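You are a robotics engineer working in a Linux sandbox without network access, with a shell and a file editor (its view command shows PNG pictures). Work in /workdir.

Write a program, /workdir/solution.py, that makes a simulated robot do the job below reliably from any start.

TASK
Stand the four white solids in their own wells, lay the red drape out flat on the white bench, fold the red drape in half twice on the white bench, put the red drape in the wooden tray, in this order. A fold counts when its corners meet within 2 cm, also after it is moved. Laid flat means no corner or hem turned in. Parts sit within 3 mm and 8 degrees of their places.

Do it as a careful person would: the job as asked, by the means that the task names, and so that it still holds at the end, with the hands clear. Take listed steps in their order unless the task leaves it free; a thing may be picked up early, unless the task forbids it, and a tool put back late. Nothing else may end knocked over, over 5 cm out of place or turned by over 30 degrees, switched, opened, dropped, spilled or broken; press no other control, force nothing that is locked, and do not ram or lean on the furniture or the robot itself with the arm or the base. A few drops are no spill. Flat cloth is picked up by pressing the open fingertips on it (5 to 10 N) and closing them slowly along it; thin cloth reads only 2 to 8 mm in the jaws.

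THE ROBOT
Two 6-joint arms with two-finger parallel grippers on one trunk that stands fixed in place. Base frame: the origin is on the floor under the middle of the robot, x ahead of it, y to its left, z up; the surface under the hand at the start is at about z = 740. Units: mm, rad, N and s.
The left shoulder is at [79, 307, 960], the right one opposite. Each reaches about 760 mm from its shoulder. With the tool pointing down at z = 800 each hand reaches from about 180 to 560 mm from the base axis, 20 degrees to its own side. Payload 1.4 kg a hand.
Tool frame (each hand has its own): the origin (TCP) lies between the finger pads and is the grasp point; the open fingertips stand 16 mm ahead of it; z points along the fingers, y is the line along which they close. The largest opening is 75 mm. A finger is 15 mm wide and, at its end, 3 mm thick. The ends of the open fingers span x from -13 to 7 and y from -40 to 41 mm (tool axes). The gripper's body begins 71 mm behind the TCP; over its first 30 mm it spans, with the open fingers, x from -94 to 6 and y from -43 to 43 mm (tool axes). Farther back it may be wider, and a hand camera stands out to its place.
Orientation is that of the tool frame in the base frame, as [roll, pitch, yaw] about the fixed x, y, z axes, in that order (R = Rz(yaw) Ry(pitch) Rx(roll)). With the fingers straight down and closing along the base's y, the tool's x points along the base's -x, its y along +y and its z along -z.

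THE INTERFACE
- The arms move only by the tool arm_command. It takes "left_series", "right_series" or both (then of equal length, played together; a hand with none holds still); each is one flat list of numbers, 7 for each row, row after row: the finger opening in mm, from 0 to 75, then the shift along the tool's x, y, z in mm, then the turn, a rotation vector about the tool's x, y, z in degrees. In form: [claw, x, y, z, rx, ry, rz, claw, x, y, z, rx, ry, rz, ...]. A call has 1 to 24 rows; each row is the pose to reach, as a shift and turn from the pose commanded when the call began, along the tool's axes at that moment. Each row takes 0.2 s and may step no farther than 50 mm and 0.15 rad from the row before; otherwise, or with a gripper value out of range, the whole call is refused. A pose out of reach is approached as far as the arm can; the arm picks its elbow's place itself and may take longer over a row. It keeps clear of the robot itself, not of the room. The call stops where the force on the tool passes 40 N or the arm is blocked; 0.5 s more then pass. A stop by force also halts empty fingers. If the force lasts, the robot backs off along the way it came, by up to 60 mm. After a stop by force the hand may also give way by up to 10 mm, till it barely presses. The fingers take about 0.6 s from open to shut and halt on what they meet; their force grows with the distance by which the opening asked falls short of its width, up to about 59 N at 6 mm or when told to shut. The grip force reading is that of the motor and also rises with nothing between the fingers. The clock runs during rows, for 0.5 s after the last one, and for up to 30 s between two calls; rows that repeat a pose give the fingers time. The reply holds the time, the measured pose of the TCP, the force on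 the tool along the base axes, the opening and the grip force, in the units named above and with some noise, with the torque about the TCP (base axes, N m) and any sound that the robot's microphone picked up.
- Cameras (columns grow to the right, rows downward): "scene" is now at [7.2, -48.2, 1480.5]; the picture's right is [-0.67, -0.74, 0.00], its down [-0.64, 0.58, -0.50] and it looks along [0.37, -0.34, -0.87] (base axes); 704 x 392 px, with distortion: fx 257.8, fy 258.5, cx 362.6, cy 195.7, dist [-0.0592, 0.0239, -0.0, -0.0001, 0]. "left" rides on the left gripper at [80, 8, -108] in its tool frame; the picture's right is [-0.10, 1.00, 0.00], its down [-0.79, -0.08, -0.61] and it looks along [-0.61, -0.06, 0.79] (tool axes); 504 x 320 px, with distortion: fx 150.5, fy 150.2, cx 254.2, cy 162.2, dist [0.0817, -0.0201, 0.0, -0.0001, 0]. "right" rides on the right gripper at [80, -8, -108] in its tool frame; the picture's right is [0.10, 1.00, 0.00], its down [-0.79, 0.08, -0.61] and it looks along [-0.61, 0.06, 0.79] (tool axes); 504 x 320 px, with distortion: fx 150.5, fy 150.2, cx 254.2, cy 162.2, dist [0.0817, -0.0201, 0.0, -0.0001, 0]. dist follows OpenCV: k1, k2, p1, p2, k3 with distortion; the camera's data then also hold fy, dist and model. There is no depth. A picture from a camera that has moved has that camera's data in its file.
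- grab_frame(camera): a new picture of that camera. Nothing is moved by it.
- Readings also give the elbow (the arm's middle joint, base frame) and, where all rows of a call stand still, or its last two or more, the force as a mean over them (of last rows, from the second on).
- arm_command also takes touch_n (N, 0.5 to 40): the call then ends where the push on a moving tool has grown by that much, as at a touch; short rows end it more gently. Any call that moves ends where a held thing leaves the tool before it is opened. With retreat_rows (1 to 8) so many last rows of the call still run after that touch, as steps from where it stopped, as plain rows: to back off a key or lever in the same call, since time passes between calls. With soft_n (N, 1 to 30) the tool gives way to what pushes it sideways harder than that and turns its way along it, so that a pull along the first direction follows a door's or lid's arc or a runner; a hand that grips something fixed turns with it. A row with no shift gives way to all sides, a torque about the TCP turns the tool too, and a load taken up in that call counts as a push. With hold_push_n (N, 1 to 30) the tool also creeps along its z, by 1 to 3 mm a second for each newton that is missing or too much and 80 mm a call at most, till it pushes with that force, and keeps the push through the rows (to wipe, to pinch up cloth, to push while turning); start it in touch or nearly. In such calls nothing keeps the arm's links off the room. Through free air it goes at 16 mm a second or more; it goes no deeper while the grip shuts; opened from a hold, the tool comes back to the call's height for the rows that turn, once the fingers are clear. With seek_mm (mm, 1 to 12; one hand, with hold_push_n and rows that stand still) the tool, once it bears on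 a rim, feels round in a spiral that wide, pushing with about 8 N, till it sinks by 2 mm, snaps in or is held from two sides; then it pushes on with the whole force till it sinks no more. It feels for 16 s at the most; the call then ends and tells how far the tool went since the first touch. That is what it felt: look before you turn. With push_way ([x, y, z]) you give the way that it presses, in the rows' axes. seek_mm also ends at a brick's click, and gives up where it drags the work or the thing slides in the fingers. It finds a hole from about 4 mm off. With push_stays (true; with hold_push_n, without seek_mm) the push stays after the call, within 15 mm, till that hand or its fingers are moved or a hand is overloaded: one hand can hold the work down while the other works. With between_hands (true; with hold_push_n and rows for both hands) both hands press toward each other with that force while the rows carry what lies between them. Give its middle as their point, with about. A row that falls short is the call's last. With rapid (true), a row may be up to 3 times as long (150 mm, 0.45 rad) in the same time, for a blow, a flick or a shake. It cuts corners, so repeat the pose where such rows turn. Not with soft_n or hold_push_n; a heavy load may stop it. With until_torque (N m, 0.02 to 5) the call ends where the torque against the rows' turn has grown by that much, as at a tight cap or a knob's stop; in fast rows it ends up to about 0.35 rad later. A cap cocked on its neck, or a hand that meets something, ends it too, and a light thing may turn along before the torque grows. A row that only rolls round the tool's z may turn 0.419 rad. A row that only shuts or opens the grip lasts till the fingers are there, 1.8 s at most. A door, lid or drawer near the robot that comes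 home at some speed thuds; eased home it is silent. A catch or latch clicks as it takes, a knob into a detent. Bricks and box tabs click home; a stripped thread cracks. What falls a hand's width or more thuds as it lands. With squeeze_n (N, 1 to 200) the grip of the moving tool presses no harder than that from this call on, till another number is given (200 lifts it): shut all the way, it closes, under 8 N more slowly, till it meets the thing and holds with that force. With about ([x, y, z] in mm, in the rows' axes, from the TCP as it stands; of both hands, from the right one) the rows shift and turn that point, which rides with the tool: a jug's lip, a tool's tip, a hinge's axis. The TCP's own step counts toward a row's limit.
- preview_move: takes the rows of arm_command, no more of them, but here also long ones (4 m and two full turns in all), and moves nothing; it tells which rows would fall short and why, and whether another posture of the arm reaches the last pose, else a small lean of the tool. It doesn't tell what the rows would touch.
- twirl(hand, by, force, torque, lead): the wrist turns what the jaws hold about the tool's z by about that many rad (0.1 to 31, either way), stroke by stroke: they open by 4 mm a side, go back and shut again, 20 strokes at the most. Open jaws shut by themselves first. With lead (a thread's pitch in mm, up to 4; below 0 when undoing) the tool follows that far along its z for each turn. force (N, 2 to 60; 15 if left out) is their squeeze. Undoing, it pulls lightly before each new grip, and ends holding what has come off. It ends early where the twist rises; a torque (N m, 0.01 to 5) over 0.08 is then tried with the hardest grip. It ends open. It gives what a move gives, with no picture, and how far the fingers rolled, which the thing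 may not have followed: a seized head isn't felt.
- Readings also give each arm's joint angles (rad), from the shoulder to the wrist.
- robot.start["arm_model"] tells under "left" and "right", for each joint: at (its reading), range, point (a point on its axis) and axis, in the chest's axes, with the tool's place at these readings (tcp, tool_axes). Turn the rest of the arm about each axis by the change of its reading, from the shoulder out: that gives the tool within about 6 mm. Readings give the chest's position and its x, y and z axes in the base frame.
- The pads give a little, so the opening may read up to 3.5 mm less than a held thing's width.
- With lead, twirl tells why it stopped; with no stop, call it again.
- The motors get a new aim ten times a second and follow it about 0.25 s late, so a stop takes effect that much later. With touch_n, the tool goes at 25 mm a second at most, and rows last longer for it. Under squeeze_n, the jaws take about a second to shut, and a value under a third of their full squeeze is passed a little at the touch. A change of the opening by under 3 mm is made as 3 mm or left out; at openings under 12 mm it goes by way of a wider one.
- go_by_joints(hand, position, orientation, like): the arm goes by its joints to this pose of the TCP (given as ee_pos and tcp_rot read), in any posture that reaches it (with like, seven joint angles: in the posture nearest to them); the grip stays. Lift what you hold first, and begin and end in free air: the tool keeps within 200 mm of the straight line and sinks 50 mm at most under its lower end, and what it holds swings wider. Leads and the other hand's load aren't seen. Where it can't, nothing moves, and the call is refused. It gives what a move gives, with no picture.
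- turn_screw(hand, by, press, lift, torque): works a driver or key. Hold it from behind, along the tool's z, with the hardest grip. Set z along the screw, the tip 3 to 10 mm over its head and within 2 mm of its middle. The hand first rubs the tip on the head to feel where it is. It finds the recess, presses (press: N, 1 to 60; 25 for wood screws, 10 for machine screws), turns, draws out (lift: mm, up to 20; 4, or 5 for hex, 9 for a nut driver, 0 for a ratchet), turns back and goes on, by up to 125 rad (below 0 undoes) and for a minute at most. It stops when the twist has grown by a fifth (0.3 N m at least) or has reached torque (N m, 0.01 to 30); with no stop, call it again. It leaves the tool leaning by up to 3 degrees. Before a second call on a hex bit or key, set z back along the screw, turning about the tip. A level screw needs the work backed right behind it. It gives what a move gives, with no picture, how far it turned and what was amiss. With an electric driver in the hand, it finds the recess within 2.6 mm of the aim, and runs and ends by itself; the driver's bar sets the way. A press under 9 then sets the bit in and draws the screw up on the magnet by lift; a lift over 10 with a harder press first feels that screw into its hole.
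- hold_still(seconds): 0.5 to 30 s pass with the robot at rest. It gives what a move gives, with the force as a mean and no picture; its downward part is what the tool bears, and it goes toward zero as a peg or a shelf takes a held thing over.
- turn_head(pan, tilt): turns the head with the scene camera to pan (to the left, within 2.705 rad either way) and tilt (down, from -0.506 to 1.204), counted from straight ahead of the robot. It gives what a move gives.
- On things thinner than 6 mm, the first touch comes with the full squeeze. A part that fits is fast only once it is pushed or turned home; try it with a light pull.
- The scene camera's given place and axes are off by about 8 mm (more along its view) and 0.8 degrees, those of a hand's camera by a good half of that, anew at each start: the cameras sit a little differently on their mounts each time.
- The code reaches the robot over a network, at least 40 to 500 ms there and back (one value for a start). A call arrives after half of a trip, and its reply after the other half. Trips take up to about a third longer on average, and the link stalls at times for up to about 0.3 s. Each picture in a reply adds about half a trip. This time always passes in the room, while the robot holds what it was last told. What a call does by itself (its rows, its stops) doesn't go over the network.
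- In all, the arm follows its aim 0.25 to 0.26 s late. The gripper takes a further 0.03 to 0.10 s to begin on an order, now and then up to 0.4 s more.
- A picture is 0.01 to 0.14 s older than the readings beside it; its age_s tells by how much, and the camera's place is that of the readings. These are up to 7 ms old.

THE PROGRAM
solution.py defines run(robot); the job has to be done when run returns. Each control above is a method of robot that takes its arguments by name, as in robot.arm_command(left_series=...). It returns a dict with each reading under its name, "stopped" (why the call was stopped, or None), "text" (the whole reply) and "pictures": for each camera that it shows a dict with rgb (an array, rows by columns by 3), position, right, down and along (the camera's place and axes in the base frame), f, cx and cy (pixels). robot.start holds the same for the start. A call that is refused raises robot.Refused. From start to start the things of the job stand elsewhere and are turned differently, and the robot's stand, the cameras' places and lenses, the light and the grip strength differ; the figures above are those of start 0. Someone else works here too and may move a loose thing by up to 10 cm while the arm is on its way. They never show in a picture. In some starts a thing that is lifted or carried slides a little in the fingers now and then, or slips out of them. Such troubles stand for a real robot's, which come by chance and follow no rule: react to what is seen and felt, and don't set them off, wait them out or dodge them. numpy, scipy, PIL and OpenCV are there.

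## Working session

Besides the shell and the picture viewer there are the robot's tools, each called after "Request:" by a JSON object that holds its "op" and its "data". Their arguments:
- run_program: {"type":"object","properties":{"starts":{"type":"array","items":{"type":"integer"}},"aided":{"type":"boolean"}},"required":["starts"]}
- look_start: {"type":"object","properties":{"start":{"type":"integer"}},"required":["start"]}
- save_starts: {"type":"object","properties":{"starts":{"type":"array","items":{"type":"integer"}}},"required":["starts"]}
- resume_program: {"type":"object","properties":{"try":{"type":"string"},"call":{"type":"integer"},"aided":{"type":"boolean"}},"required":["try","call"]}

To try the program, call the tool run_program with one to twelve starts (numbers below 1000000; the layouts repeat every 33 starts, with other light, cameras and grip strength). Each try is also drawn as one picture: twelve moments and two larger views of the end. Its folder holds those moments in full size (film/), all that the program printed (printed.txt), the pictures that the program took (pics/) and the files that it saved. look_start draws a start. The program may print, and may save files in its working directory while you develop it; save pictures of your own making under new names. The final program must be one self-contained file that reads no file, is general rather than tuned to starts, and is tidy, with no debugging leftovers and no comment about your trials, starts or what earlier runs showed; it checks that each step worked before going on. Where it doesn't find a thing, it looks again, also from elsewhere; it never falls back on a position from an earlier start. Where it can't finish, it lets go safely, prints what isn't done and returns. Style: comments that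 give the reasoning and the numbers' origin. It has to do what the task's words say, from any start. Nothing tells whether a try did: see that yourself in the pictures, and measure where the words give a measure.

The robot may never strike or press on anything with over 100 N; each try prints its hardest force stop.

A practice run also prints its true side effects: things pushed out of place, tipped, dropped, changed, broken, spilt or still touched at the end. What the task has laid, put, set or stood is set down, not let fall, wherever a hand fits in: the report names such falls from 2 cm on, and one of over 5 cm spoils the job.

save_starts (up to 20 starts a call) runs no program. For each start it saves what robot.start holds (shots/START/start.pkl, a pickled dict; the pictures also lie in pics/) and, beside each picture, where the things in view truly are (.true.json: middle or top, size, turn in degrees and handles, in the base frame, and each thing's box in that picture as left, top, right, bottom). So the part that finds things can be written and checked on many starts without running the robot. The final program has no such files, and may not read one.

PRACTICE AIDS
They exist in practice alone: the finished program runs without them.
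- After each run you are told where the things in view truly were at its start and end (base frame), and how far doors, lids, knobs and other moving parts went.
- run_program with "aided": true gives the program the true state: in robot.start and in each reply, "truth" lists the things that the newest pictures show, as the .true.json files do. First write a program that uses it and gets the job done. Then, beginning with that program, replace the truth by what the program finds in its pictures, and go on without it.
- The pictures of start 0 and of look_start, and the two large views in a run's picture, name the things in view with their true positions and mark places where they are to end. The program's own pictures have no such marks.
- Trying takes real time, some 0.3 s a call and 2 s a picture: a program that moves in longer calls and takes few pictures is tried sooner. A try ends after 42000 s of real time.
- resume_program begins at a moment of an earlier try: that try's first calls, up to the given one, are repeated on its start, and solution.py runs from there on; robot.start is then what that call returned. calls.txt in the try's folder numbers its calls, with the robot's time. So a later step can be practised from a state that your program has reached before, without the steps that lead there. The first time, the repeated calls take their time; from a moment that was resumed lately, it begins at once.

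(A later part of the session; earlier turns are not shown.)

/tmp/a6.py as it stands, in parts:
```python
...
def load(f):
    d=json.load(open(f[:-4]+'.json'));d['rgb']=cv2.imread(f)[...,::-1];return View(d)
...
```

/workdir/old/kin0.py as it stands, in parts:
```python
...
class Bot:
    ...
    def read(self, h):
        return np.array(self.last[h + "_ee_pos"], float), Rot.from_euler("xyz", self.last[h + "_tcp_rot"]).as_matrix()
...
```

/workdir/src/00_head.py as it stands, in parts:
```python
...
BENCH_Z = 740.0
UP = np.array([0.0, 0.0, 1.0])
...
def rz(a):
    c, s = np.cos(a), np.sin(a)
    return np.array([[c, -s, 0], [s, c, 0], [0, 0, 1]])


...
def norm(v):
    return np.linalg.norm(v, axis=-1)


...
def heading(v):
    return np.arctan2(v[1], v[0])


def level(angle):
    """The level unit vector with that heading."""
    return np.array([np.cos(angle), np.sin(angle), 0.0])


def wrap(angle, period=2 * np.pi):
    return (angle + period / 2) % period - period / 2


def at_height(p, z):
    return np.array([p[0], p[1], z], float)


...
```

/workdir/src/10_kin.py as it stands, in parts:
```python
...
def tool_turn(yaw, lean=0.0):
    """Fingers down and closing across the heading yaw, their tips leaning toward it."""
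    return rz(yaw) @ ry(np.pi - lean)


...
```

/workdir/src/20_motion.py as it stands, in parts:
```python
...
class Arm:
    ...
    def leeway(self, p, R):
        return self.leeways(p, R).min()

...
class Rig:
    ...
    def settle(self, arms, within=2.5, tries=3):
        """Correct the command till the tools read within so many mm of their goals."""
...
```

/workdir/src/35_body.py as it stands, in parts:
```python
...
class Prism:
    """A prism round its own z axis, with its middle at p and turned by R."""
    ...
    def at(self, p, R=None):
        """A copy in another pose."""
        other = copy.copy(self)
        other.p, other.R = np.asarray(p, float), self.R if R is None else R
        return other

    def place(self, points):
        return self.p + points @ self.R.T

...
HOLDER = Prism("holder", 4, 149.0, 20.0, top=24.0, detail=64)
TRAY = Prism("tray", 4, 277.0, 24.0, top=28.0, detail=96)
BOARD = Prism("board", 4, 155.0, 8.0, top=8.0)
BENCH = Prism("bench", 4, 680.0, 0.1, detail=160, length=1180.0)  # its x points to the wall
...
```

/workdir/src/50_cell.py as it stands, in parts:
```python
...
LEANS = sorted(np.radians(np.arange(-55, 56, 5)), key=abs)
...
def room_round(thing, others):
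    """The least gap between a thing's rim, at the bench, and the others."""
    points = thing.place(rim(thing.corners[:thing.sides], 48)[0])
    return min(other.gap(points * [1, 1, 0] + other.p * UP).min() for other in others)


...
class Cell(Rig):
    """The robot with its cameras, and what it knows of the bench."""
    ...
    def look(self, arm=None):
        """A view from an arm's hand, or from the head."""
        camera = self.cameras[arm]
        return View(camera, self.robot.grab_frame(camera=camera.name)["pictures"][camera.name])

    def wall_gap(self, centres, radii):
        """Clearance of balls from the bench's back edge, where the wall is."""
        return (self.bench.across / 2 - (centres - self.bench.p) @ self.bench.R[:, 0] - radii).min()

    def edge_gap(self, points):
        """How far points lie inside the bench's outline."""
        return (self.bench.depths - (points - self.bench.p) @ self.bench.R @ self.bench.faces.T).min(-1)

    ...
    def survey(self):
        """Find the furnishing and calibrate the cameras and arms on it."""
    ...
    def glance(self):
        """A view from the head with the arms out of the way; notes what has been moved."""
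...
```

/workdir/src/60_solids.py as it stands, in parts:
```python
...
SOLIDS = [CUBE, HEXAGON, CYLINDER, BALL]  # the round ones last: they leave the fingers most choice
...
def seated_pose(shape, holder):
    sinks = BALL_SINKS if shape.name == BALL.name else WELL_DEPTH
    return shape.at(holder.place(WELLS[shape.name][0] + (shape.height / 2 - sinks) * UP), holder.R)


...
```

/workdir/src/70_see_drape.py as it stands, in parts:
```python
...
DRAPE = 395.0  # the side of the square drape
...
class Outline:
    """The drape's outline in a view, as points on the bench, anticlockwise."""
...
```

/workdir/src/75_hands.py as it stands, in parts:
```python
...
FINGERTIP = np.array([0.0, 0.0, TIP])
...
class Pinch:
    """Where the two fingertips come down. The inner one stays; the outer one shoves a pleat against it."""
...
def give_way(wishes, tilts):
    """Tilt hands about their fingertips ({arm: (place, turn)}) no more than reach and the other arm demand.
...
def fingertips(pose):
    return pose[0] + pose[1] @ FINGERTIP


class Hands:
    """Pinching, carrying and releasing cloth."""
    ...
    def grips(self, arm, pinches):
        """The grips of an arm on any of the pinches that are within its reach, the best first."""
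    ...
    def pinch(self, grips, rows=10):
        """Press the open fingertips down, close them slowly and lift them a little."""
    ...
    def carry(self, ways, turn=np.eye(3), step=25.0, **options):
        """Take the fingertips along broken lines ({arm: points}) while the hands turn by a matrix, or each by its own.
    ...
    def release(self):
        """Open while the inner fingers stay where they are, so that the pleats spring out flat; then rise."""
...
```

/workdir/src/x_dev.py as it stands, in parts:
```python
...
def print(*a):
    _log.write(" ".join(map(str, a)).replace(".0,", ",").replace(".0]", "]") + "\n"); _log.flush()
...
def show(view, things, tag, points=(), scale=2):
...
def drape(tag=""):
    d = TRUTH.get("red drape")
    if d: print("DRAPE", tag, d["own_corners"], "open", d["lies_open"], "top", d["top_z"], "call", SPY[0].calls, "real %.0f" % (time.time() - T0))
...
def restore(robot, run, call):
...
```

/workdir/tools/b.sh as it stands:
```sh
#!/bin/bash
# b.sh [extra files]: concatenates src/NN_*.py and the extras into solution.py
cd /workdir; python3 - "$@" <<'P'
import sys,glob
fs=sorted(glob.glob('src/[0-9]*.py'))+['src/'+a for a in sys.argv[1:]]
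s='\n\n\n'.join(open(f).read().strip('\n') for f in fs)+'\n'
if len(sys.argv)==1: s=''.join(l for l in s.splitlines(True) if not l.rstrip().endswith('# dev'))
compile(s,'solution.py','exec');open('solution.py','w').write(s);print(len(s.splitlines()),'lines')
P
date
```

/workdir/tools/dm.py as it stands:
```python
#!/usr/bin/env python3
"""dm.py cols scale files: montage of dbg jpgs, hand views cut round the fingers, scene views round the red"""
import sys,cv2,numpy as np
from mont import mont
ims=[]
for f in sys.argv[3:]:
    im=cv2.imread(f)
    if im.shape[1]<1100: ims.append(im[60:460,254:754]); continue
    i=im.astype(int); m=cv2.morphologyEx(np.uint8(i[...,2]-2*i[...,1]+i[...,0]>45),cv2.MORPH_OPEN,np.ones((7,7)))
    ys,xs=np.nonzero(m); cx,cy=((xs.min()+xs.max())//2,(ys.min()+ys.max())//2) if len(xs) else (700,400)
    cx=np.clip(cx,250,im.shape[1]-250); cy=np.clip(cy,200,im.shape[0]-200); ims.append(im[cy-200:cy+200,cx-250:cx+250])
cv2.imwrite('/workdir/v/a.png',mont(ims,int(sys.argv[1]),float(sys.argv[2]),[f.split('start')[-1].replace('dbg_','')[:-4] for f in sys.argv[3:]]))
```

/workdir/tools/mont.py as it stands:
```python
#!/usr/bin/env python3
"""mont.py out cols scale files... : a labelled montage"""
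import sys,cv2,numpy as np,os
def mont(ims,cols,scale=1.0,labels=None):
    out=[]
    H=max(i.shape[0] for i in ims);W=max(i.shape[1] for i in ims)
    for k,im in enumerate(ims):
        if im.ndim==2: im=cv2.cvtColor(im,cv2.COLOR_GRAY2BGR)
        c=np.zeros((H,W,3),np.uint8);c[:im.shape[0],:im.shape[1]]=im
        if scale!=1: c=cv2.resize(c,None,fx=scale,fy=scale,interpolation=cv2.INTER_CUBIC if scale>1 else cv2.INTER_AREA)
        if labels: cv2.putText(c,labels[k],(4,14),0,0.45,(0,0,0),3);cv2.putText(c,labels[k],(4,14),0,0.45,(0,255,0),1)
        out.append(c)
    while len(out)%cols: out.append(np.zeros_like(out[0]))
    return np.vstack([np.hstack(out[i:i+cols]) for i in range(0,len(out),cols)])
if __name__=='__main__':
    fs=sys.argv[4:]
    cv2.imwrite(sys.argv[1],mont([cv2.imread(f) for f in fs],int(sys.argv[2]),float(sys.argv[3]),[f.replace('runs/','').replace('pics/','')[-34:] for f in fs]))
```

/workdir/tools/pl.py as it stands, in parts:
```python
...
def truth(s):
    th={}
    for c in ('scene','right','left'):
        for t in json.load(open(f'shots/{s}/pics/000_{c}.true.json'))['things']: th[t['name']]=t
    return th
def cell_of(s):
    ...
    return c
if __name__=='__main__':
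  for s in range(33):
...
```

View /workdir/v/a.png

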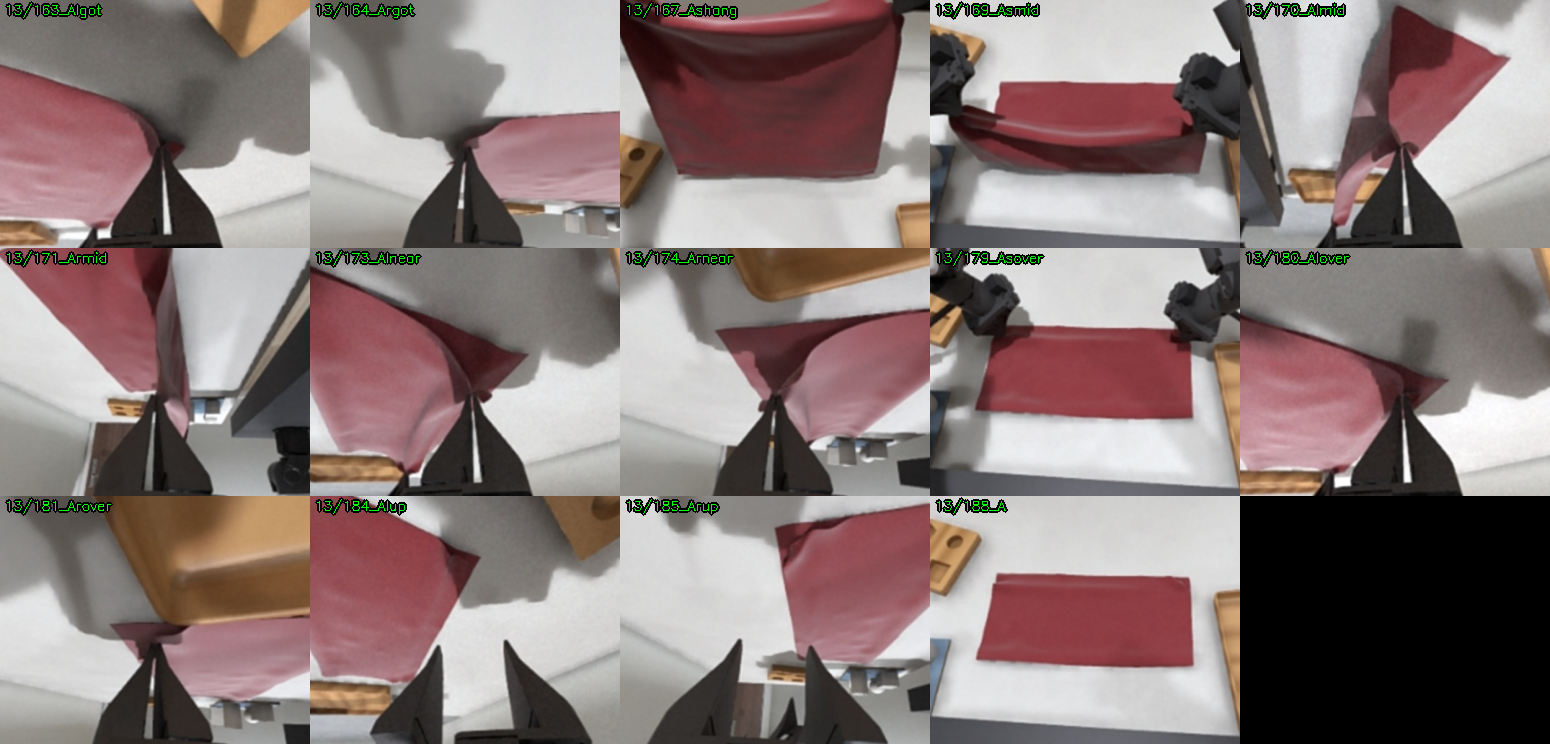

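```bash
cd /workdir && cat tools/lib.py && cat > /tmp/site.py <<'E'
exec(open('/workdir/tools/pl.py').read().split('if __name__')[0])
c=cell_of(4); L,R=c.arms
for z in (385,):
  for d in range(600,760,20):
    p=at_height(L.shoulder+d*level(-0.7),BENCH_Z+z); t=np.zeros(3)
    for _ in range(4): t,j,l=give_way({L:(p,tool_turn(-0.7,0.4))},t)
    print(z,d,np.degrees(norm(t)).round(),round(l,2),end=' | ')
print()
for d in range(560,740,20):
    p=at_height(L.shoulder+d*level(-0.7),BENCH_Z)
    print(d,[next((round(np.degrees(l)) for l in LEANS if min(L.leeway(p-tool_turn(-0.7+off,l)@FINGERTIP+h*UP,tool_turn(-0.7+off,l)) for h in (0,60))>0.08),None) for off in (0,0.4,0.8)],end=' ')
print()
S=Prism('site',4,DRAPE,0.1)
for s in (0,4,7,12,16,20,24,30):
    c=cell_of(s); print(s,'holder',c.holder.p[:2],round(np.degrees(wrap(c.holder.yaw,np.pi/2))),'board',c.board.p[:2],'tray',c.tray and c.tray.p[:2],'bench',c.bench.p[:2],round(np.degrees(c.bench.yaw)))
    for way in (1,-1):
        best=[]
        for x,y,yaw in itertools.product(range(385,470,10),range(-460,-100,10),np.radians(np.arange(-20,21,5))):
            t=S.at([x,y,BENCH_Z],rz(yaw)); P=t.place(t.corners[:4])
            if P[:,0].min()<187 or c.edge_gap(P).min()<12 or c.wall_gap(P,0)<50: continue
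            far=norm((t.place(np.array([170 if way>0 else 200,178,0]))-L.shoulder)[:2])
            if far>(655 if way>0 else 710): continue
            if room_round(t,[c.board])<15: continue
            best.append((round(room_round(t,[c.holder])),x,y,round(np.degrees(yaw)),round(far),c.tray and round(room_round(t,[c.tray]))))
        print('  ',way,max(best,default=None))
E
python3 /tmp/site.py
```

```text
"""Loads the src modules for offline work."""
import glob,pickle,sys,json,time
sys.path.insert(0,'/workdir/tools')
from mont import mont
for _f in sorted(glob.glob('/workdir/src/[0-9]*.py')): exec(compile(open(_f).read(),_f,'exec'))
np.set_printoptions(precision=2,suppress=True,linewidth=170)
def bgr(v,scale=1):
    im=(np.clip(v.colour[...,::-1]*215,0,255)).astype(np.uint8)
    return cv2.resize(im,None,fx=scale,fy=scale,interpolation=cv2.INTER_CUBIC) if scale!=1 else im.copy()
def dots(im,uv,scale=1,col=(0,255,0),r=1):
    for u in np.asarray(uv).reshape(-1,2):
        if abs(u).max()<5000: cv2.circle(im,tuple(int(round(16*((x+.5)*scale-.5))) for x in u),int(16*r),col,-1,cv2.LINE_AA,4)
    return im
def load_survey(f):
    st,out=pickle.load(open(f,'rb'))
    arms={h:Arm(h,st) for h in SIDE};cams={h:Camera(h,st,arms.get(h)) for h in ('scene','left','right')}
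    V=[];T={t['name']:t for t in st['truth']}
    for o in out:
        if o['cam'] in arms: arms[o['cam']].drag=o['drag'];arms[o['cam']].width=75
        V.append(View(cams[o['cam']],o['pic']));T.update(o['truth'])
    return V,T,arms,cams

SHAPES={s.name:s for s in (CUBE,HEXAGON,CYLINDER,BALL,HOLDER,TRAY,BOARD)}
def show(*a,**k): pass
def miss(*a): return ''
def load_dbg(f):
    d=pickle.load(open(f,'rb')); v=View.__new__(View); v.__dict__.update(d['view']); v.colour=v.colour.astype(np.float32); v.grey=v.colour.mean(2)
    return v,[SHAPES[n].at(p,R) for n,p,R in d['things'] if n in SHAPES],d['points'],d['truth']
385 600 36.0 0.0 | 385 620 40.0 0.0 | 385 640 43.0 0.0 | 385 660 47.0 0.0 | 385 680 51.0 0.0 | 385 700 56.0 0.0 | 385 720 61.0 0.0 | 385 740 67.0 0.0 | 
560 [20, 20, 25] 580 [25, 25, 30] 600 [30, 30, 40] 620 [35, 35, 45] 640 [40, 40, 50] 660 [45, 45, None] 680 [50, 50, None] 700 [55, None, None] 720 [None, None, None] 
0 holder [661. -84.] -14 board [504. 144.] tray [  86. -474.] bench [ 450. -252.] -45
   1 (-4, 385, -270, 0, 631, -12)
   -1 (23, 385, -330, 0, 693, -12)Traceback (most recent call last):
  File "/tmp/site.py", line 15, in <module>
    c=cell_of(s); print(s,'holder',c.holder.p[:2],round(np.degrees(wrap(c.holder.yaw,np.pi/2))),'board',c.board.p[:2],'tray',c.tray and c.tray.p[:2],'bench',c.bench.p[:2],round(np.degrees(c.bench.yaw)))
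                                                                                                        ^^^^^^^^^
AttributeError: 'NoneType' object has no attribute 'p'
```

```bash
cd /workdir && python3 - <<'E'
exec(open('/workdir/tools/pl.py').read().split('if __name__')[0])
import glob,os
# gather what truth is known of every layout, from shots and from earlier surveys
known={s:truth(s) for s in range(33)}
for f in glob.glob('runs/*/survey.pkl'):
    s=int(f.split('start')[1].split('/')[0].split('_')[0])%33
    st,out=pickle.load(open(f,'rb'))
    for o in out:
        for k,t in o['truth'].items(): known[s].setdefault(k,t)
for s in range(33):
    miss=[n for n in ('wooden holder','wooden tray','parts board','white bench','red drape') if n not in known[s]]
    if miss: print(s,miss,[ (k,t.get('centre') or t.get('top')) for k,t in known[s].items() if 'white' in k or 'tray' in k])
pickle.dump(known,open('tools/known.pkl','wb'))
E
```

```text
4 ['parts board'] [('white cube', [500.0, 125.0, 770.0]), ('white cylinder', [552.0, 65.0, 783.0]), ('white six-sided prism', [616.0, 119.0, 779.0]), ('white ball', [564.0, 180.0, 774.0]), ('white bench', [485.0, -287.0, 740.0]), ('wooden tray', [97.0, -487.0, 754.0])]
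8 ['white bench'] [('white cube', [223.0, 565.0, 770.0]), ('white cylinder', [326.0, 507.0, 783.0]), ('white six-sided prism', [317.0, 632.0, 779.0]), ('white ball', [239.0, 647.0, 774.0]), ('drape tray', [358.0, -39.0, 745.0]), ('wooden tray', [358.0, -39.0, 754.0])]
13 ['white bench'] [('white cube', [220.0, 420.0, 770.0]), ('white cylinder', [300.0, 421.0, 783.0]), ('white six-sided prism', [321.0, 556.0, 776.0]), ('white ball', [219.0, 504.0, 774.0]), ('drape tray', [337.0, -213.0, 745.0]), ('wooden tray', [337.0, -213.0, 754.0])]
14 ['white bench'] [('white cube', [238.0, 416.0, 770.0]), ('white cylinder', [307.0, 362.0, 780.0]), ('white six-sided prism', [333.0, 531.0, 779.0]), ('white ball', [236.0, 500.0, 774.0]), ('drape tray', [330.0, -174.0, 745.0]), ('wooden tray', [330.0, -174.0, 754.0])]
15 ['white bench'] [('white cube', [227.0, 448.0, 770.0]), ('white cylinder', [305.0, 464.0, 783.0]), ('white six-sided prism', [288.0, 546.0, 779.0]), ('white ball', [210.0, 530.0, 774.0]), ('drape tray', [359.0, -166.0, 745.0]), ('wooden tray', [359.0, -166.0, 754.0])]
28 ['white bench'] [('white cube', [210.0, 527.0, 770.0]), ('white cylinder', [292.0, 491.0, 783.0]), ('white six-sided prism', [298.0, 639.0, 779.0]), ('white ball', [219.0, 610.0, 774.0]), ('drape tray', [325.0, -75.0, 745.0]), ('wooden tray', [325.0, -75.0, 754.0])]
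```

```bash
cd /workdir && cat > tools/cells.py <<'E'
"""cell_of(layout): a Cell with the true furnishing and the solids seated; draw(cells): plan pictures"""
exec(open('/workdir/tools/lib.py').read())
KNOWN=pickle.load(open('/workdir/tools/known.pkl','rb'))
KNOWN[4]['parts board']=dict(centre=[559,122,747],yaw=45)
for s,y in ((8,240),(13,140),(14,140),(15,140),(28,240)): KNOWN[s]['white bench']=dict(top=[496,y,740],yaw=90)
class R0: pass
class _S: calls=0
SPY=[_S]
def cell_of(s):
    r=R0(); r.start=pickle.load(open(f'/workdir/shots/{s}/start.pkl','rb')); c=Cell(r); T=KNOWN[s]
    f=lambda sh,n: sh.at(at_height(T[n]['centre'],sh.p[2]),rz(np.radians(T[n]['yaw'])))
    c.holder,c.tray,c.board=f(HOLDER,'wooden holder'),f(TRAY,'wooden tray'),f(BOARD,'parts board')
    b=T['white bench']; c.bench=BENCH.at(b['top'],rz(np.radians(b['yaw']-90)))
    for sh in SOLIDS: c.solids[sh.name]=seated_pose(sh,c.holder); c.seated.add(sh.name)
    return c
def plan_picture(c,extra=(),lines=(),k=0.3):
    im=np.full((int(1150*k),int(1700*k),3),255,np.uint8)
    px=lambda P: np.int32(np.c_[(850-np.reshape(P,(-1,3))[:,1])*k,(1000-np.reshape(P,(-1,3))[:,0])*k])
    box=lambda t,col,w=1: cv2.polylines(im,[px(t.place(t.corners[:t.sides]))],True,col,w,cv2.LINE_AA)
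    cv2.fillPoly(im,[px([[-80,-410,0],[150,-410,0],[150,410,0],[-80,410,0]])],(220,220,220))
    for t,col in ((c.bench,(0,0,0)),(c.holder,(0,140,220)),(c.tray,(0,140,220)),(c.board,(220,100,0))): box(t,col)
    for t,col in extra: box(t,col)
    for P in lines: cv2.polylines(im,[px(P)],False,(200,0,200),1,cv2.LINE_AA)
    return im
E
sed -i "1s#.*#exec(open('/workdir/tools/cells.py').read())#" /tmp/site.py && python3 /tmp/site.py | tail -24; python3 - <<'E'
exec(open('/workdir/tools/cells.py').read())
for s in range(33):
    c=cell_of(s)
    if abs(c.bench.yaw)<.1: print(s,'b',int(c.bench.p[1]),'holder',c.holder.p[:2],'board',c.board.p[:2],'tray',c.tray.p[:2],round(np.degrees(wrap(c.tray.yaw,np.pi/2))))
E
```

```text
0 holder [661. -84.] -14 board [504. 144.] tray [  86. -474.] bench [ 450. -252.] -45
   1 (-4, 385, -270, 0, 631, -12)
   -1 (23, 385, -330, 0, 693, -12)
4 holder [ 675. -124.] 36 board [559. 122.] tray [  97. -487.] bench [ 485. -287.] -45
   1 (16, 445, -360, 20, 650, -4)
   -1 (37, 385, -350, 0, 706, -12)
7 holder [ 627. -114.] 38 board [502. 120.] tray [  82. -457.] bench [ 414. -287.] -45
   1 (-10, 465, -190, 5, 633, 77)
   -1 (-7, 385, -330, 0, 693, -12)
12 holder [694.  -7.] 2 board [523. 111.] tray [ 138. -466.] bench [ 485. -287.] -45
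   1 (54, 445, -360, 20, 650, -12)
   -1 (77, 385, -350, 0, 706, -12)
16 holder [631. -21.] -8 board [452. 101.] tray [  46. -465.] bench [ 414. -287.] -45
   1 (18, 385, -300, 0, 650, -12)
   -1 (47, 385, -330, 0, 693, -12)
20 holder [631. -84.] 42 board [498. 127.] tray [ 120. -465.] bench [ 450. -252.] -45
   1 (-3, 385, -300, 0, 650, -12)
   -1 (17, 385, -330, 0, 693, -12)
24 holder [ 662. -125.] -28 board [532.  65.] tray [  93. -464.] bench [ 450. -323.] -45
   1 (-4, 445, -360, 20, 650, -5)
   -1 (13, 385, -350, 0, 706, -12)
30 holder [ 551. -160.] 11 board [442.  73.] tray [  26. -510.] bench [ 379. -322.] -45
   1 (12, 465, -250, 15, 621, 109)
   -1 (22, 465, -250, 5, 688, 104)
1 b 190 holder [511. 524.] board [276. 494.] tray [ 326. -211.] -5
2 b 240 holder [477. 643.] board [254. 537.] tray [363.  -4.] 9
3 b 140 holder [518. 488.] board [257. 431.] tray [ 343. -281.] -2
5 b 140 holder [525. 409.] board [261. 475.] tray [ 319. -105.] -6
6 b 140 holder [494. 431.] board [269. 457.] tray [ 375. -179.] 8
8 b 240 holder [496. 481.] board [270. 598.] tray [358. -39.] 9
9 b 140 holder [477. 417.] board [242. 460.] tray [ 376. -105.] 5
10 b 190 holder [518. 482.] board [305. 532.] tray [387. -94.] 9
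11 b 240 holder [488. 548.] board [263. 554.] tray [ 355. -187.] -6
13 b 140 holder [520. 469.] board [259. 462.] tray [ 337. -213.] 9
14 b 140 holder [497. 415.] board [277. 458.] tray [ 330. -174.] 11
15 b 140 holder [507. 439.] board [258. 497.] tray [ 359. -166.] -17
17 b 140 holder [519. 490.] board [268. 490.] tray [ 364. -207.] 18
18 b 190 holder [511. 462.] board [282. 463.] tray [ 371. -126.] 2
19 b 140 holder [459. 532.] board [257. 448.] tray [ 342. -145.] 3
21 b 140 holder [526. 472.] board [279. 475.] tray [ 385. -135.] 4
22 b 140 holder [509. 375.] board [286. 475.] tray [ 378. -130.] -15
23 b 190 holder [517. 447.] board [269. 508.] tray [ 411. -214.] -2
25 b 240 holder [505. 603.] board [273. 576.] tray [343. -56.] -1
26 b 140 holder [496. 465.] board [256. 479.] tray [ 307. -171.] 1
27 b 240 holder [492. 620.] board [293. 532.] tray [358. -75.] 14
28 b 240 holder [498. 574.] board [254. 564.] tray [325. -75.] 1
29 b 140 holder [514. 439.] board [247. 460.] tray [ 384. -134.] 11
31 b 140 holder [516. 392.] board [249. 467.] tray [ 397. -151.] 5
32 b 140 holder [523. 378.] board [273. 470.] tray [ 327. -269.] 1
```

```bash
cd /workdir && cat > /tmp/site.py <<'E'
exec(open('/workdir/tools/cells.py').read())
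def cp(corner,along,inward,w=52):
    out=[]
    for a in np.radians([0,15,30,45,60,75,90]):
        d=np.cos(a)*inward+np.sin(a)*along; inner=corner+13*(along+inward)+16*d/max(np.cos(a),np.sin(a)); out.append(Pinch(inner-w*d,inner,-0.1*a))
    return out
S=Prism('site',4,DRAPE,0.1)
c=cell_of(7); L,R=c.arms; c.holder=c.tray=c.board=None; c.solids={}; c.bench=BENCH.at([600,-400,740],rz(-np.pi/4)); h=Hands(c)
for yaw in (0,10,20,30):
  X,Y=rz(np.radians(yaw)).T[:2]
  print('yaw',yaw,'near-left: least x by y:',[(y,next((x for x in range(170,280,10) if h.grips(L,cp(np.array([x,y,740.]),-Y,X))),None)) for y in range(-50,-301,-50)])
  print('   near-right:',[(y,next((x for x in range(170,280,10) if h.grips(R,cp(np.array([x,y,740.]),Y,X))),None)) for y in (100,0,-100,-200,-300,-400,-450,-500)])
  print('   far-left: most x by y:',[(y,next((x for x in range(720,450,-10) if h.grips(L,cp(np.array([x,y,740.]),-Y,-X))),None)) for y in range(0,-201,-50)])
  print('   far-right:',[(y,next((x for x in range(760,450,-10) if h.grips(R,cp(np.array([x,y,740.]),Y,-X))),None)) for y in (100,50,0,-100,-300,-400,-500)])
E
time python3 /tmp/site.py
```

```text
yaw 0 near-left: least x by y: [(-50, 180), (-100, 190), (-150, 170), (-200, 170), (-250, 190), (-300, 240)]
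   near-right: [(100, 190), (0, 180), (-100, 170), (-200, 170), (-300, 170), (-400, 170), (-450, 170), (-500, 170)]
   far-left: most x by y: [(0, 670), (-50, 640), (-100, 600), (-150, 560), (-200, 510)]
   far-right: [(100, 600), (50, 640), (0, 670), (-100, 710), (-300, 740), (-400, 730), (-500, 700)]
yaw 10 near-left: least x by y: [(-50, 180), (-100, 190), (-150, 170), (-200, 170), (-250, 180), (-300, 230)]
   near-right: [(100, 190), (0, 190), (-100, 170), (-200, 170), (-300, 170), (-400, 170), (-450, 170), (-500, 170)]
   far-left: most x by y: [(0, 660), (-50, 630), (-100, 600), (-150, 560), (-200, 500)]
   far-right: [(100, 610), (50, 640), (0, 670), (-100, 710), (-300, 740), (-400, 730), (-500, 690)]
yaw 20 near-left: least x by y: [(-50, 190), (-100, 190), (-150, 170), (-200, 170), (-250, 170), (-300, 220)]
   near-right: [(100, 190), (0, 190), (-100, 170), (-200, 170), (-300, 170), (-400, 170), (-450, 170), (-500, 170)]
   far-left: most x by y: [(0, 660), (-50, 630), (-100, 590), (-150, 550), (-200, 500)]
   far-right: [(100, 610), (50, 640), (0, 670), (-100, 710), (-300, 730), (-400, 710), (-500, 670)]
yaw 30 near-left: least x by y: [(-50, 200), (-100, 200), (-150, 180), (-200, 170), (-250, 170), (-300, 200)]
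   near-right: [(100, 200), (0, 190), (-100, 170), (-200, 170), (-300, 170), (-400, 170), (-450, 170), (-500, 170)]
   far-left: most x by y: [(0, 650), (-50, 630), (-100, 590), (-150, 550), (-200, 490)]
   far-right: [(100, 610), (50, 650), (0, 670), (-100, 710), (-300, 720), (-400, 690), (-500, 660)]
real	0m53.409s
user	0m53.475s
sys	0m0.056s
```

```bash
cd /workdir && cat > src/x_run.py <<'E'


def main(robot):
    c, more = restore(robot, "043_start13", 213); h = Hands(c); L, R = c.arms; arm = R
    def box():
        ol = Outline(c.glance()); c.heap = None; show(ol.view, [], "box"); drape("box")
        m, size, ang = cv2.minAreaRect(np.float32(ol.points[:, :2])); print(np.array(m), np.array(size), ang)
        return at_height(m, BENCH_Z), [(level(np.radians(ang) + k * np.pi / 2), size[k % 2] / 2) for k in range(4)]
    def take(toward):
        m, sides = box(); out, d = max(sides, key=lambda s: s[0] @ level(np.radians(toward)))
        inner = m + (d - 34) * out
        g = h.grips(arm, [Pinch(inner + 58 * out, inner)])[0]; print(np.degrees([g.yaw, g.lean]), g.merit)
        h.pinch([g]); return m, out
    def see(t, arms=(None,)):
        for a in arms: show(c.look(a), [], (a.hand[0] if a else "s") + t)
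        drape(t); print("     tips", fingertips(arm.pose), arm.width)
    m, out = take(-90); goal = np.array([420, 60, BENCH_Z]); turn = np.radians(70)
    h.carry({arm: [m + t * (goal - m) + 66 * rz(t * turn) @ out + 15 * UP for t in np.linspace(0, 1, 8)]}, rz(turn), step=12); see("turned")
    h.release()
    m, out = take(-110)
    way = max([c.tray.R @ level(k * np.pi / 2) for k in range(4)], key=lambda d: d @ out)
    mid = at_height(c.tray.p, BENCH_Z); z = 60
    def ways(*st): return {arm: [mid + x * way + z * UP for x, z in st]}
    h.carry(ways((-170, z)), rz(wrap(heading(way) - heading(out))), step=16); see("rim")
    h.carry(ways((-40, z)), step=16); see("half")
    h.carry(ways((30, z), (66, 18)), step=16); c.settle([arm]); see("down")
    h.release(); box()
E
tools/b.sh x_dev.py x_run.py
```

```text
2086 lines
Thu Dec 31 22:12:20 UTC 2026
```

Request:
{"op": "resume_program", "data": {"try": "043_start13", "call": 213, "aided": true}}

```text
start 13: the program ran to its end; ended at 534 s after 38 calls; force stops 0; side effects: drape tray was pushed out of place; picture: runs/048_start13/film.png
truly, at the start (base frame, mm): wooden holder middle [520.0, 469.0, 752.0], turned -16.0 degrees; white cube middle [220.0, 420.0, 770.0], turned -90.0 degrees; white cylinder middle [300.0, 421.0, 783.0], turned -90.0 degrees; white six-sided prism middle [321.0, 556.0, 776.0], turned -94.0 degrees; white ball middle [219.0, 504.0, 774.0], turned -90.0 degrees; red drape middle [450.0, 168.0, 758.0], its own corners [[489.0, 214.0, 741.0], [359.0, 281.0, 741.0], [456.0, 122.0, 743.0], [552.0, 99.0, 741.0]], 24% lying open; drape tray top [337.0, -213.0, 745.0], turned -81.0 degrees; parts board middle [259.0, 462.0, 747.0], turned -90.0 degrees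; wooden tray middle [337.0, -213.0, 754.0], turned -81.0 degrees
truly, at the end (base frame, mm): wooden holder middle [520.0, 469.0, 752.0], turned -16.0 degrees; white cube middle [220.0, 420.0, 770.0], turned -90.0 degrees; white cylinder middle [300.0, 421.0, 783.0], turned -90.0 degrees; white six-sided prism middle [321.0, 556.0, 776.0], turned -94.0 degrees; white ball middle [219.0, 504.0, 774.0], turned -90.0 degrees; red drape middle [347.0, -265.0, 749.0], its own corners [[417.0, -178.0, 766.0], [423.0, -168.0, 768.0], [431.0, -183.0, 770.0], [413.0, -173.0, 767.0]], 25% lying open; white bench top [496.0, 140.0, 740.0], turned 90.0 degrees; drape tray top [340.0, -304.0, 745.0], turned -89.0 degrees; parts board middle [259.0, 462.0, 747.0], turned -90.0 degrees
```

```bash
cd /workdir && d=$(ls -d runs/* | tail -1); echo $d; grep -v refind $d/log.txt; python3 tools/dm.py 4 0.7 $d/dbg*.jpg
```

```text
runs/048_start13
DRAPE box [[481, 318, 747], [489, 324, 741], [493, 309, 764], [482, 312, 750]] open 0.26 top 764.0 call 214 real 1
[400.1 229.8] [212.4 202.2] 0.975891649723053
[ 1. 20.] 0.3868549161315762
   pressed right [-1.1  4.1 -3.8] [-2.1 -3.4  9.5]
   shut right [ 3.1 -9.9 -2.3] [-4.1 -9.7  8.1]
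   widths [2.7] call 223
DRAPE turned [[420, 202, 747], [420, 211, 741], [444, 201, 754], [427, 196, 751]] open 0.23 top 782.0 call 225 real 47
     tips [490.5  40.5 757.2] 2.7
   lack 0.00 [ 1. -1. -0.] 0.0 s
DRAPE box [[420, 202, 747], [420, 211, 741], [444, 201, 755], [426, 197, 751]] open 0.26 top 765.0 call 230 real 59
[439.9  77.8] [207.2 203.9] 51.12685012817383
[-38.9   0. ] 0.4069041157224824
   pressed right [-5.5 -3.4 -3.8] [-2.1 -1.8 11.1]
   shut right [-10.6 -11.3  -2.7] [-5.7 -6.7  9.3]
   widths [2.7] call 239
DRAPE rim [[498, -72, 747], [497, -63, 741], [523, -73, 757], [504, -80, 750]] open 0.21 top 815.0 call 241 real 117
     tips [ 504.  -243.9  798.2] 2.7
DRAPE half [[501, -126, 744], [503, -120, 741], [525, -140, 748], [504, -133, 748]] open 0.22 top 815.0 call 243 real 130
     tips [ 376.5 -262.1  799.3] 2.7
DRAPE down [[418, -177, 766], [424, -168, 768], [431, -183, 771], [413, -173, 767]] open 0.23 top 773.0 call 247 real 152
     tips [ 274.7 -277.1  758.1] 2.7
   lack 0.00 [0. 0. 0.] 0.0 s
DRAPE box [[417, -178, 766], [423, -168, 768], [431, -183, 770], [413, -173, 767]] open 0.25 top 770.0 call 251 real 162
[ 348. -271.] [204.7 199.3] 8.993330955505371
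real 162
```

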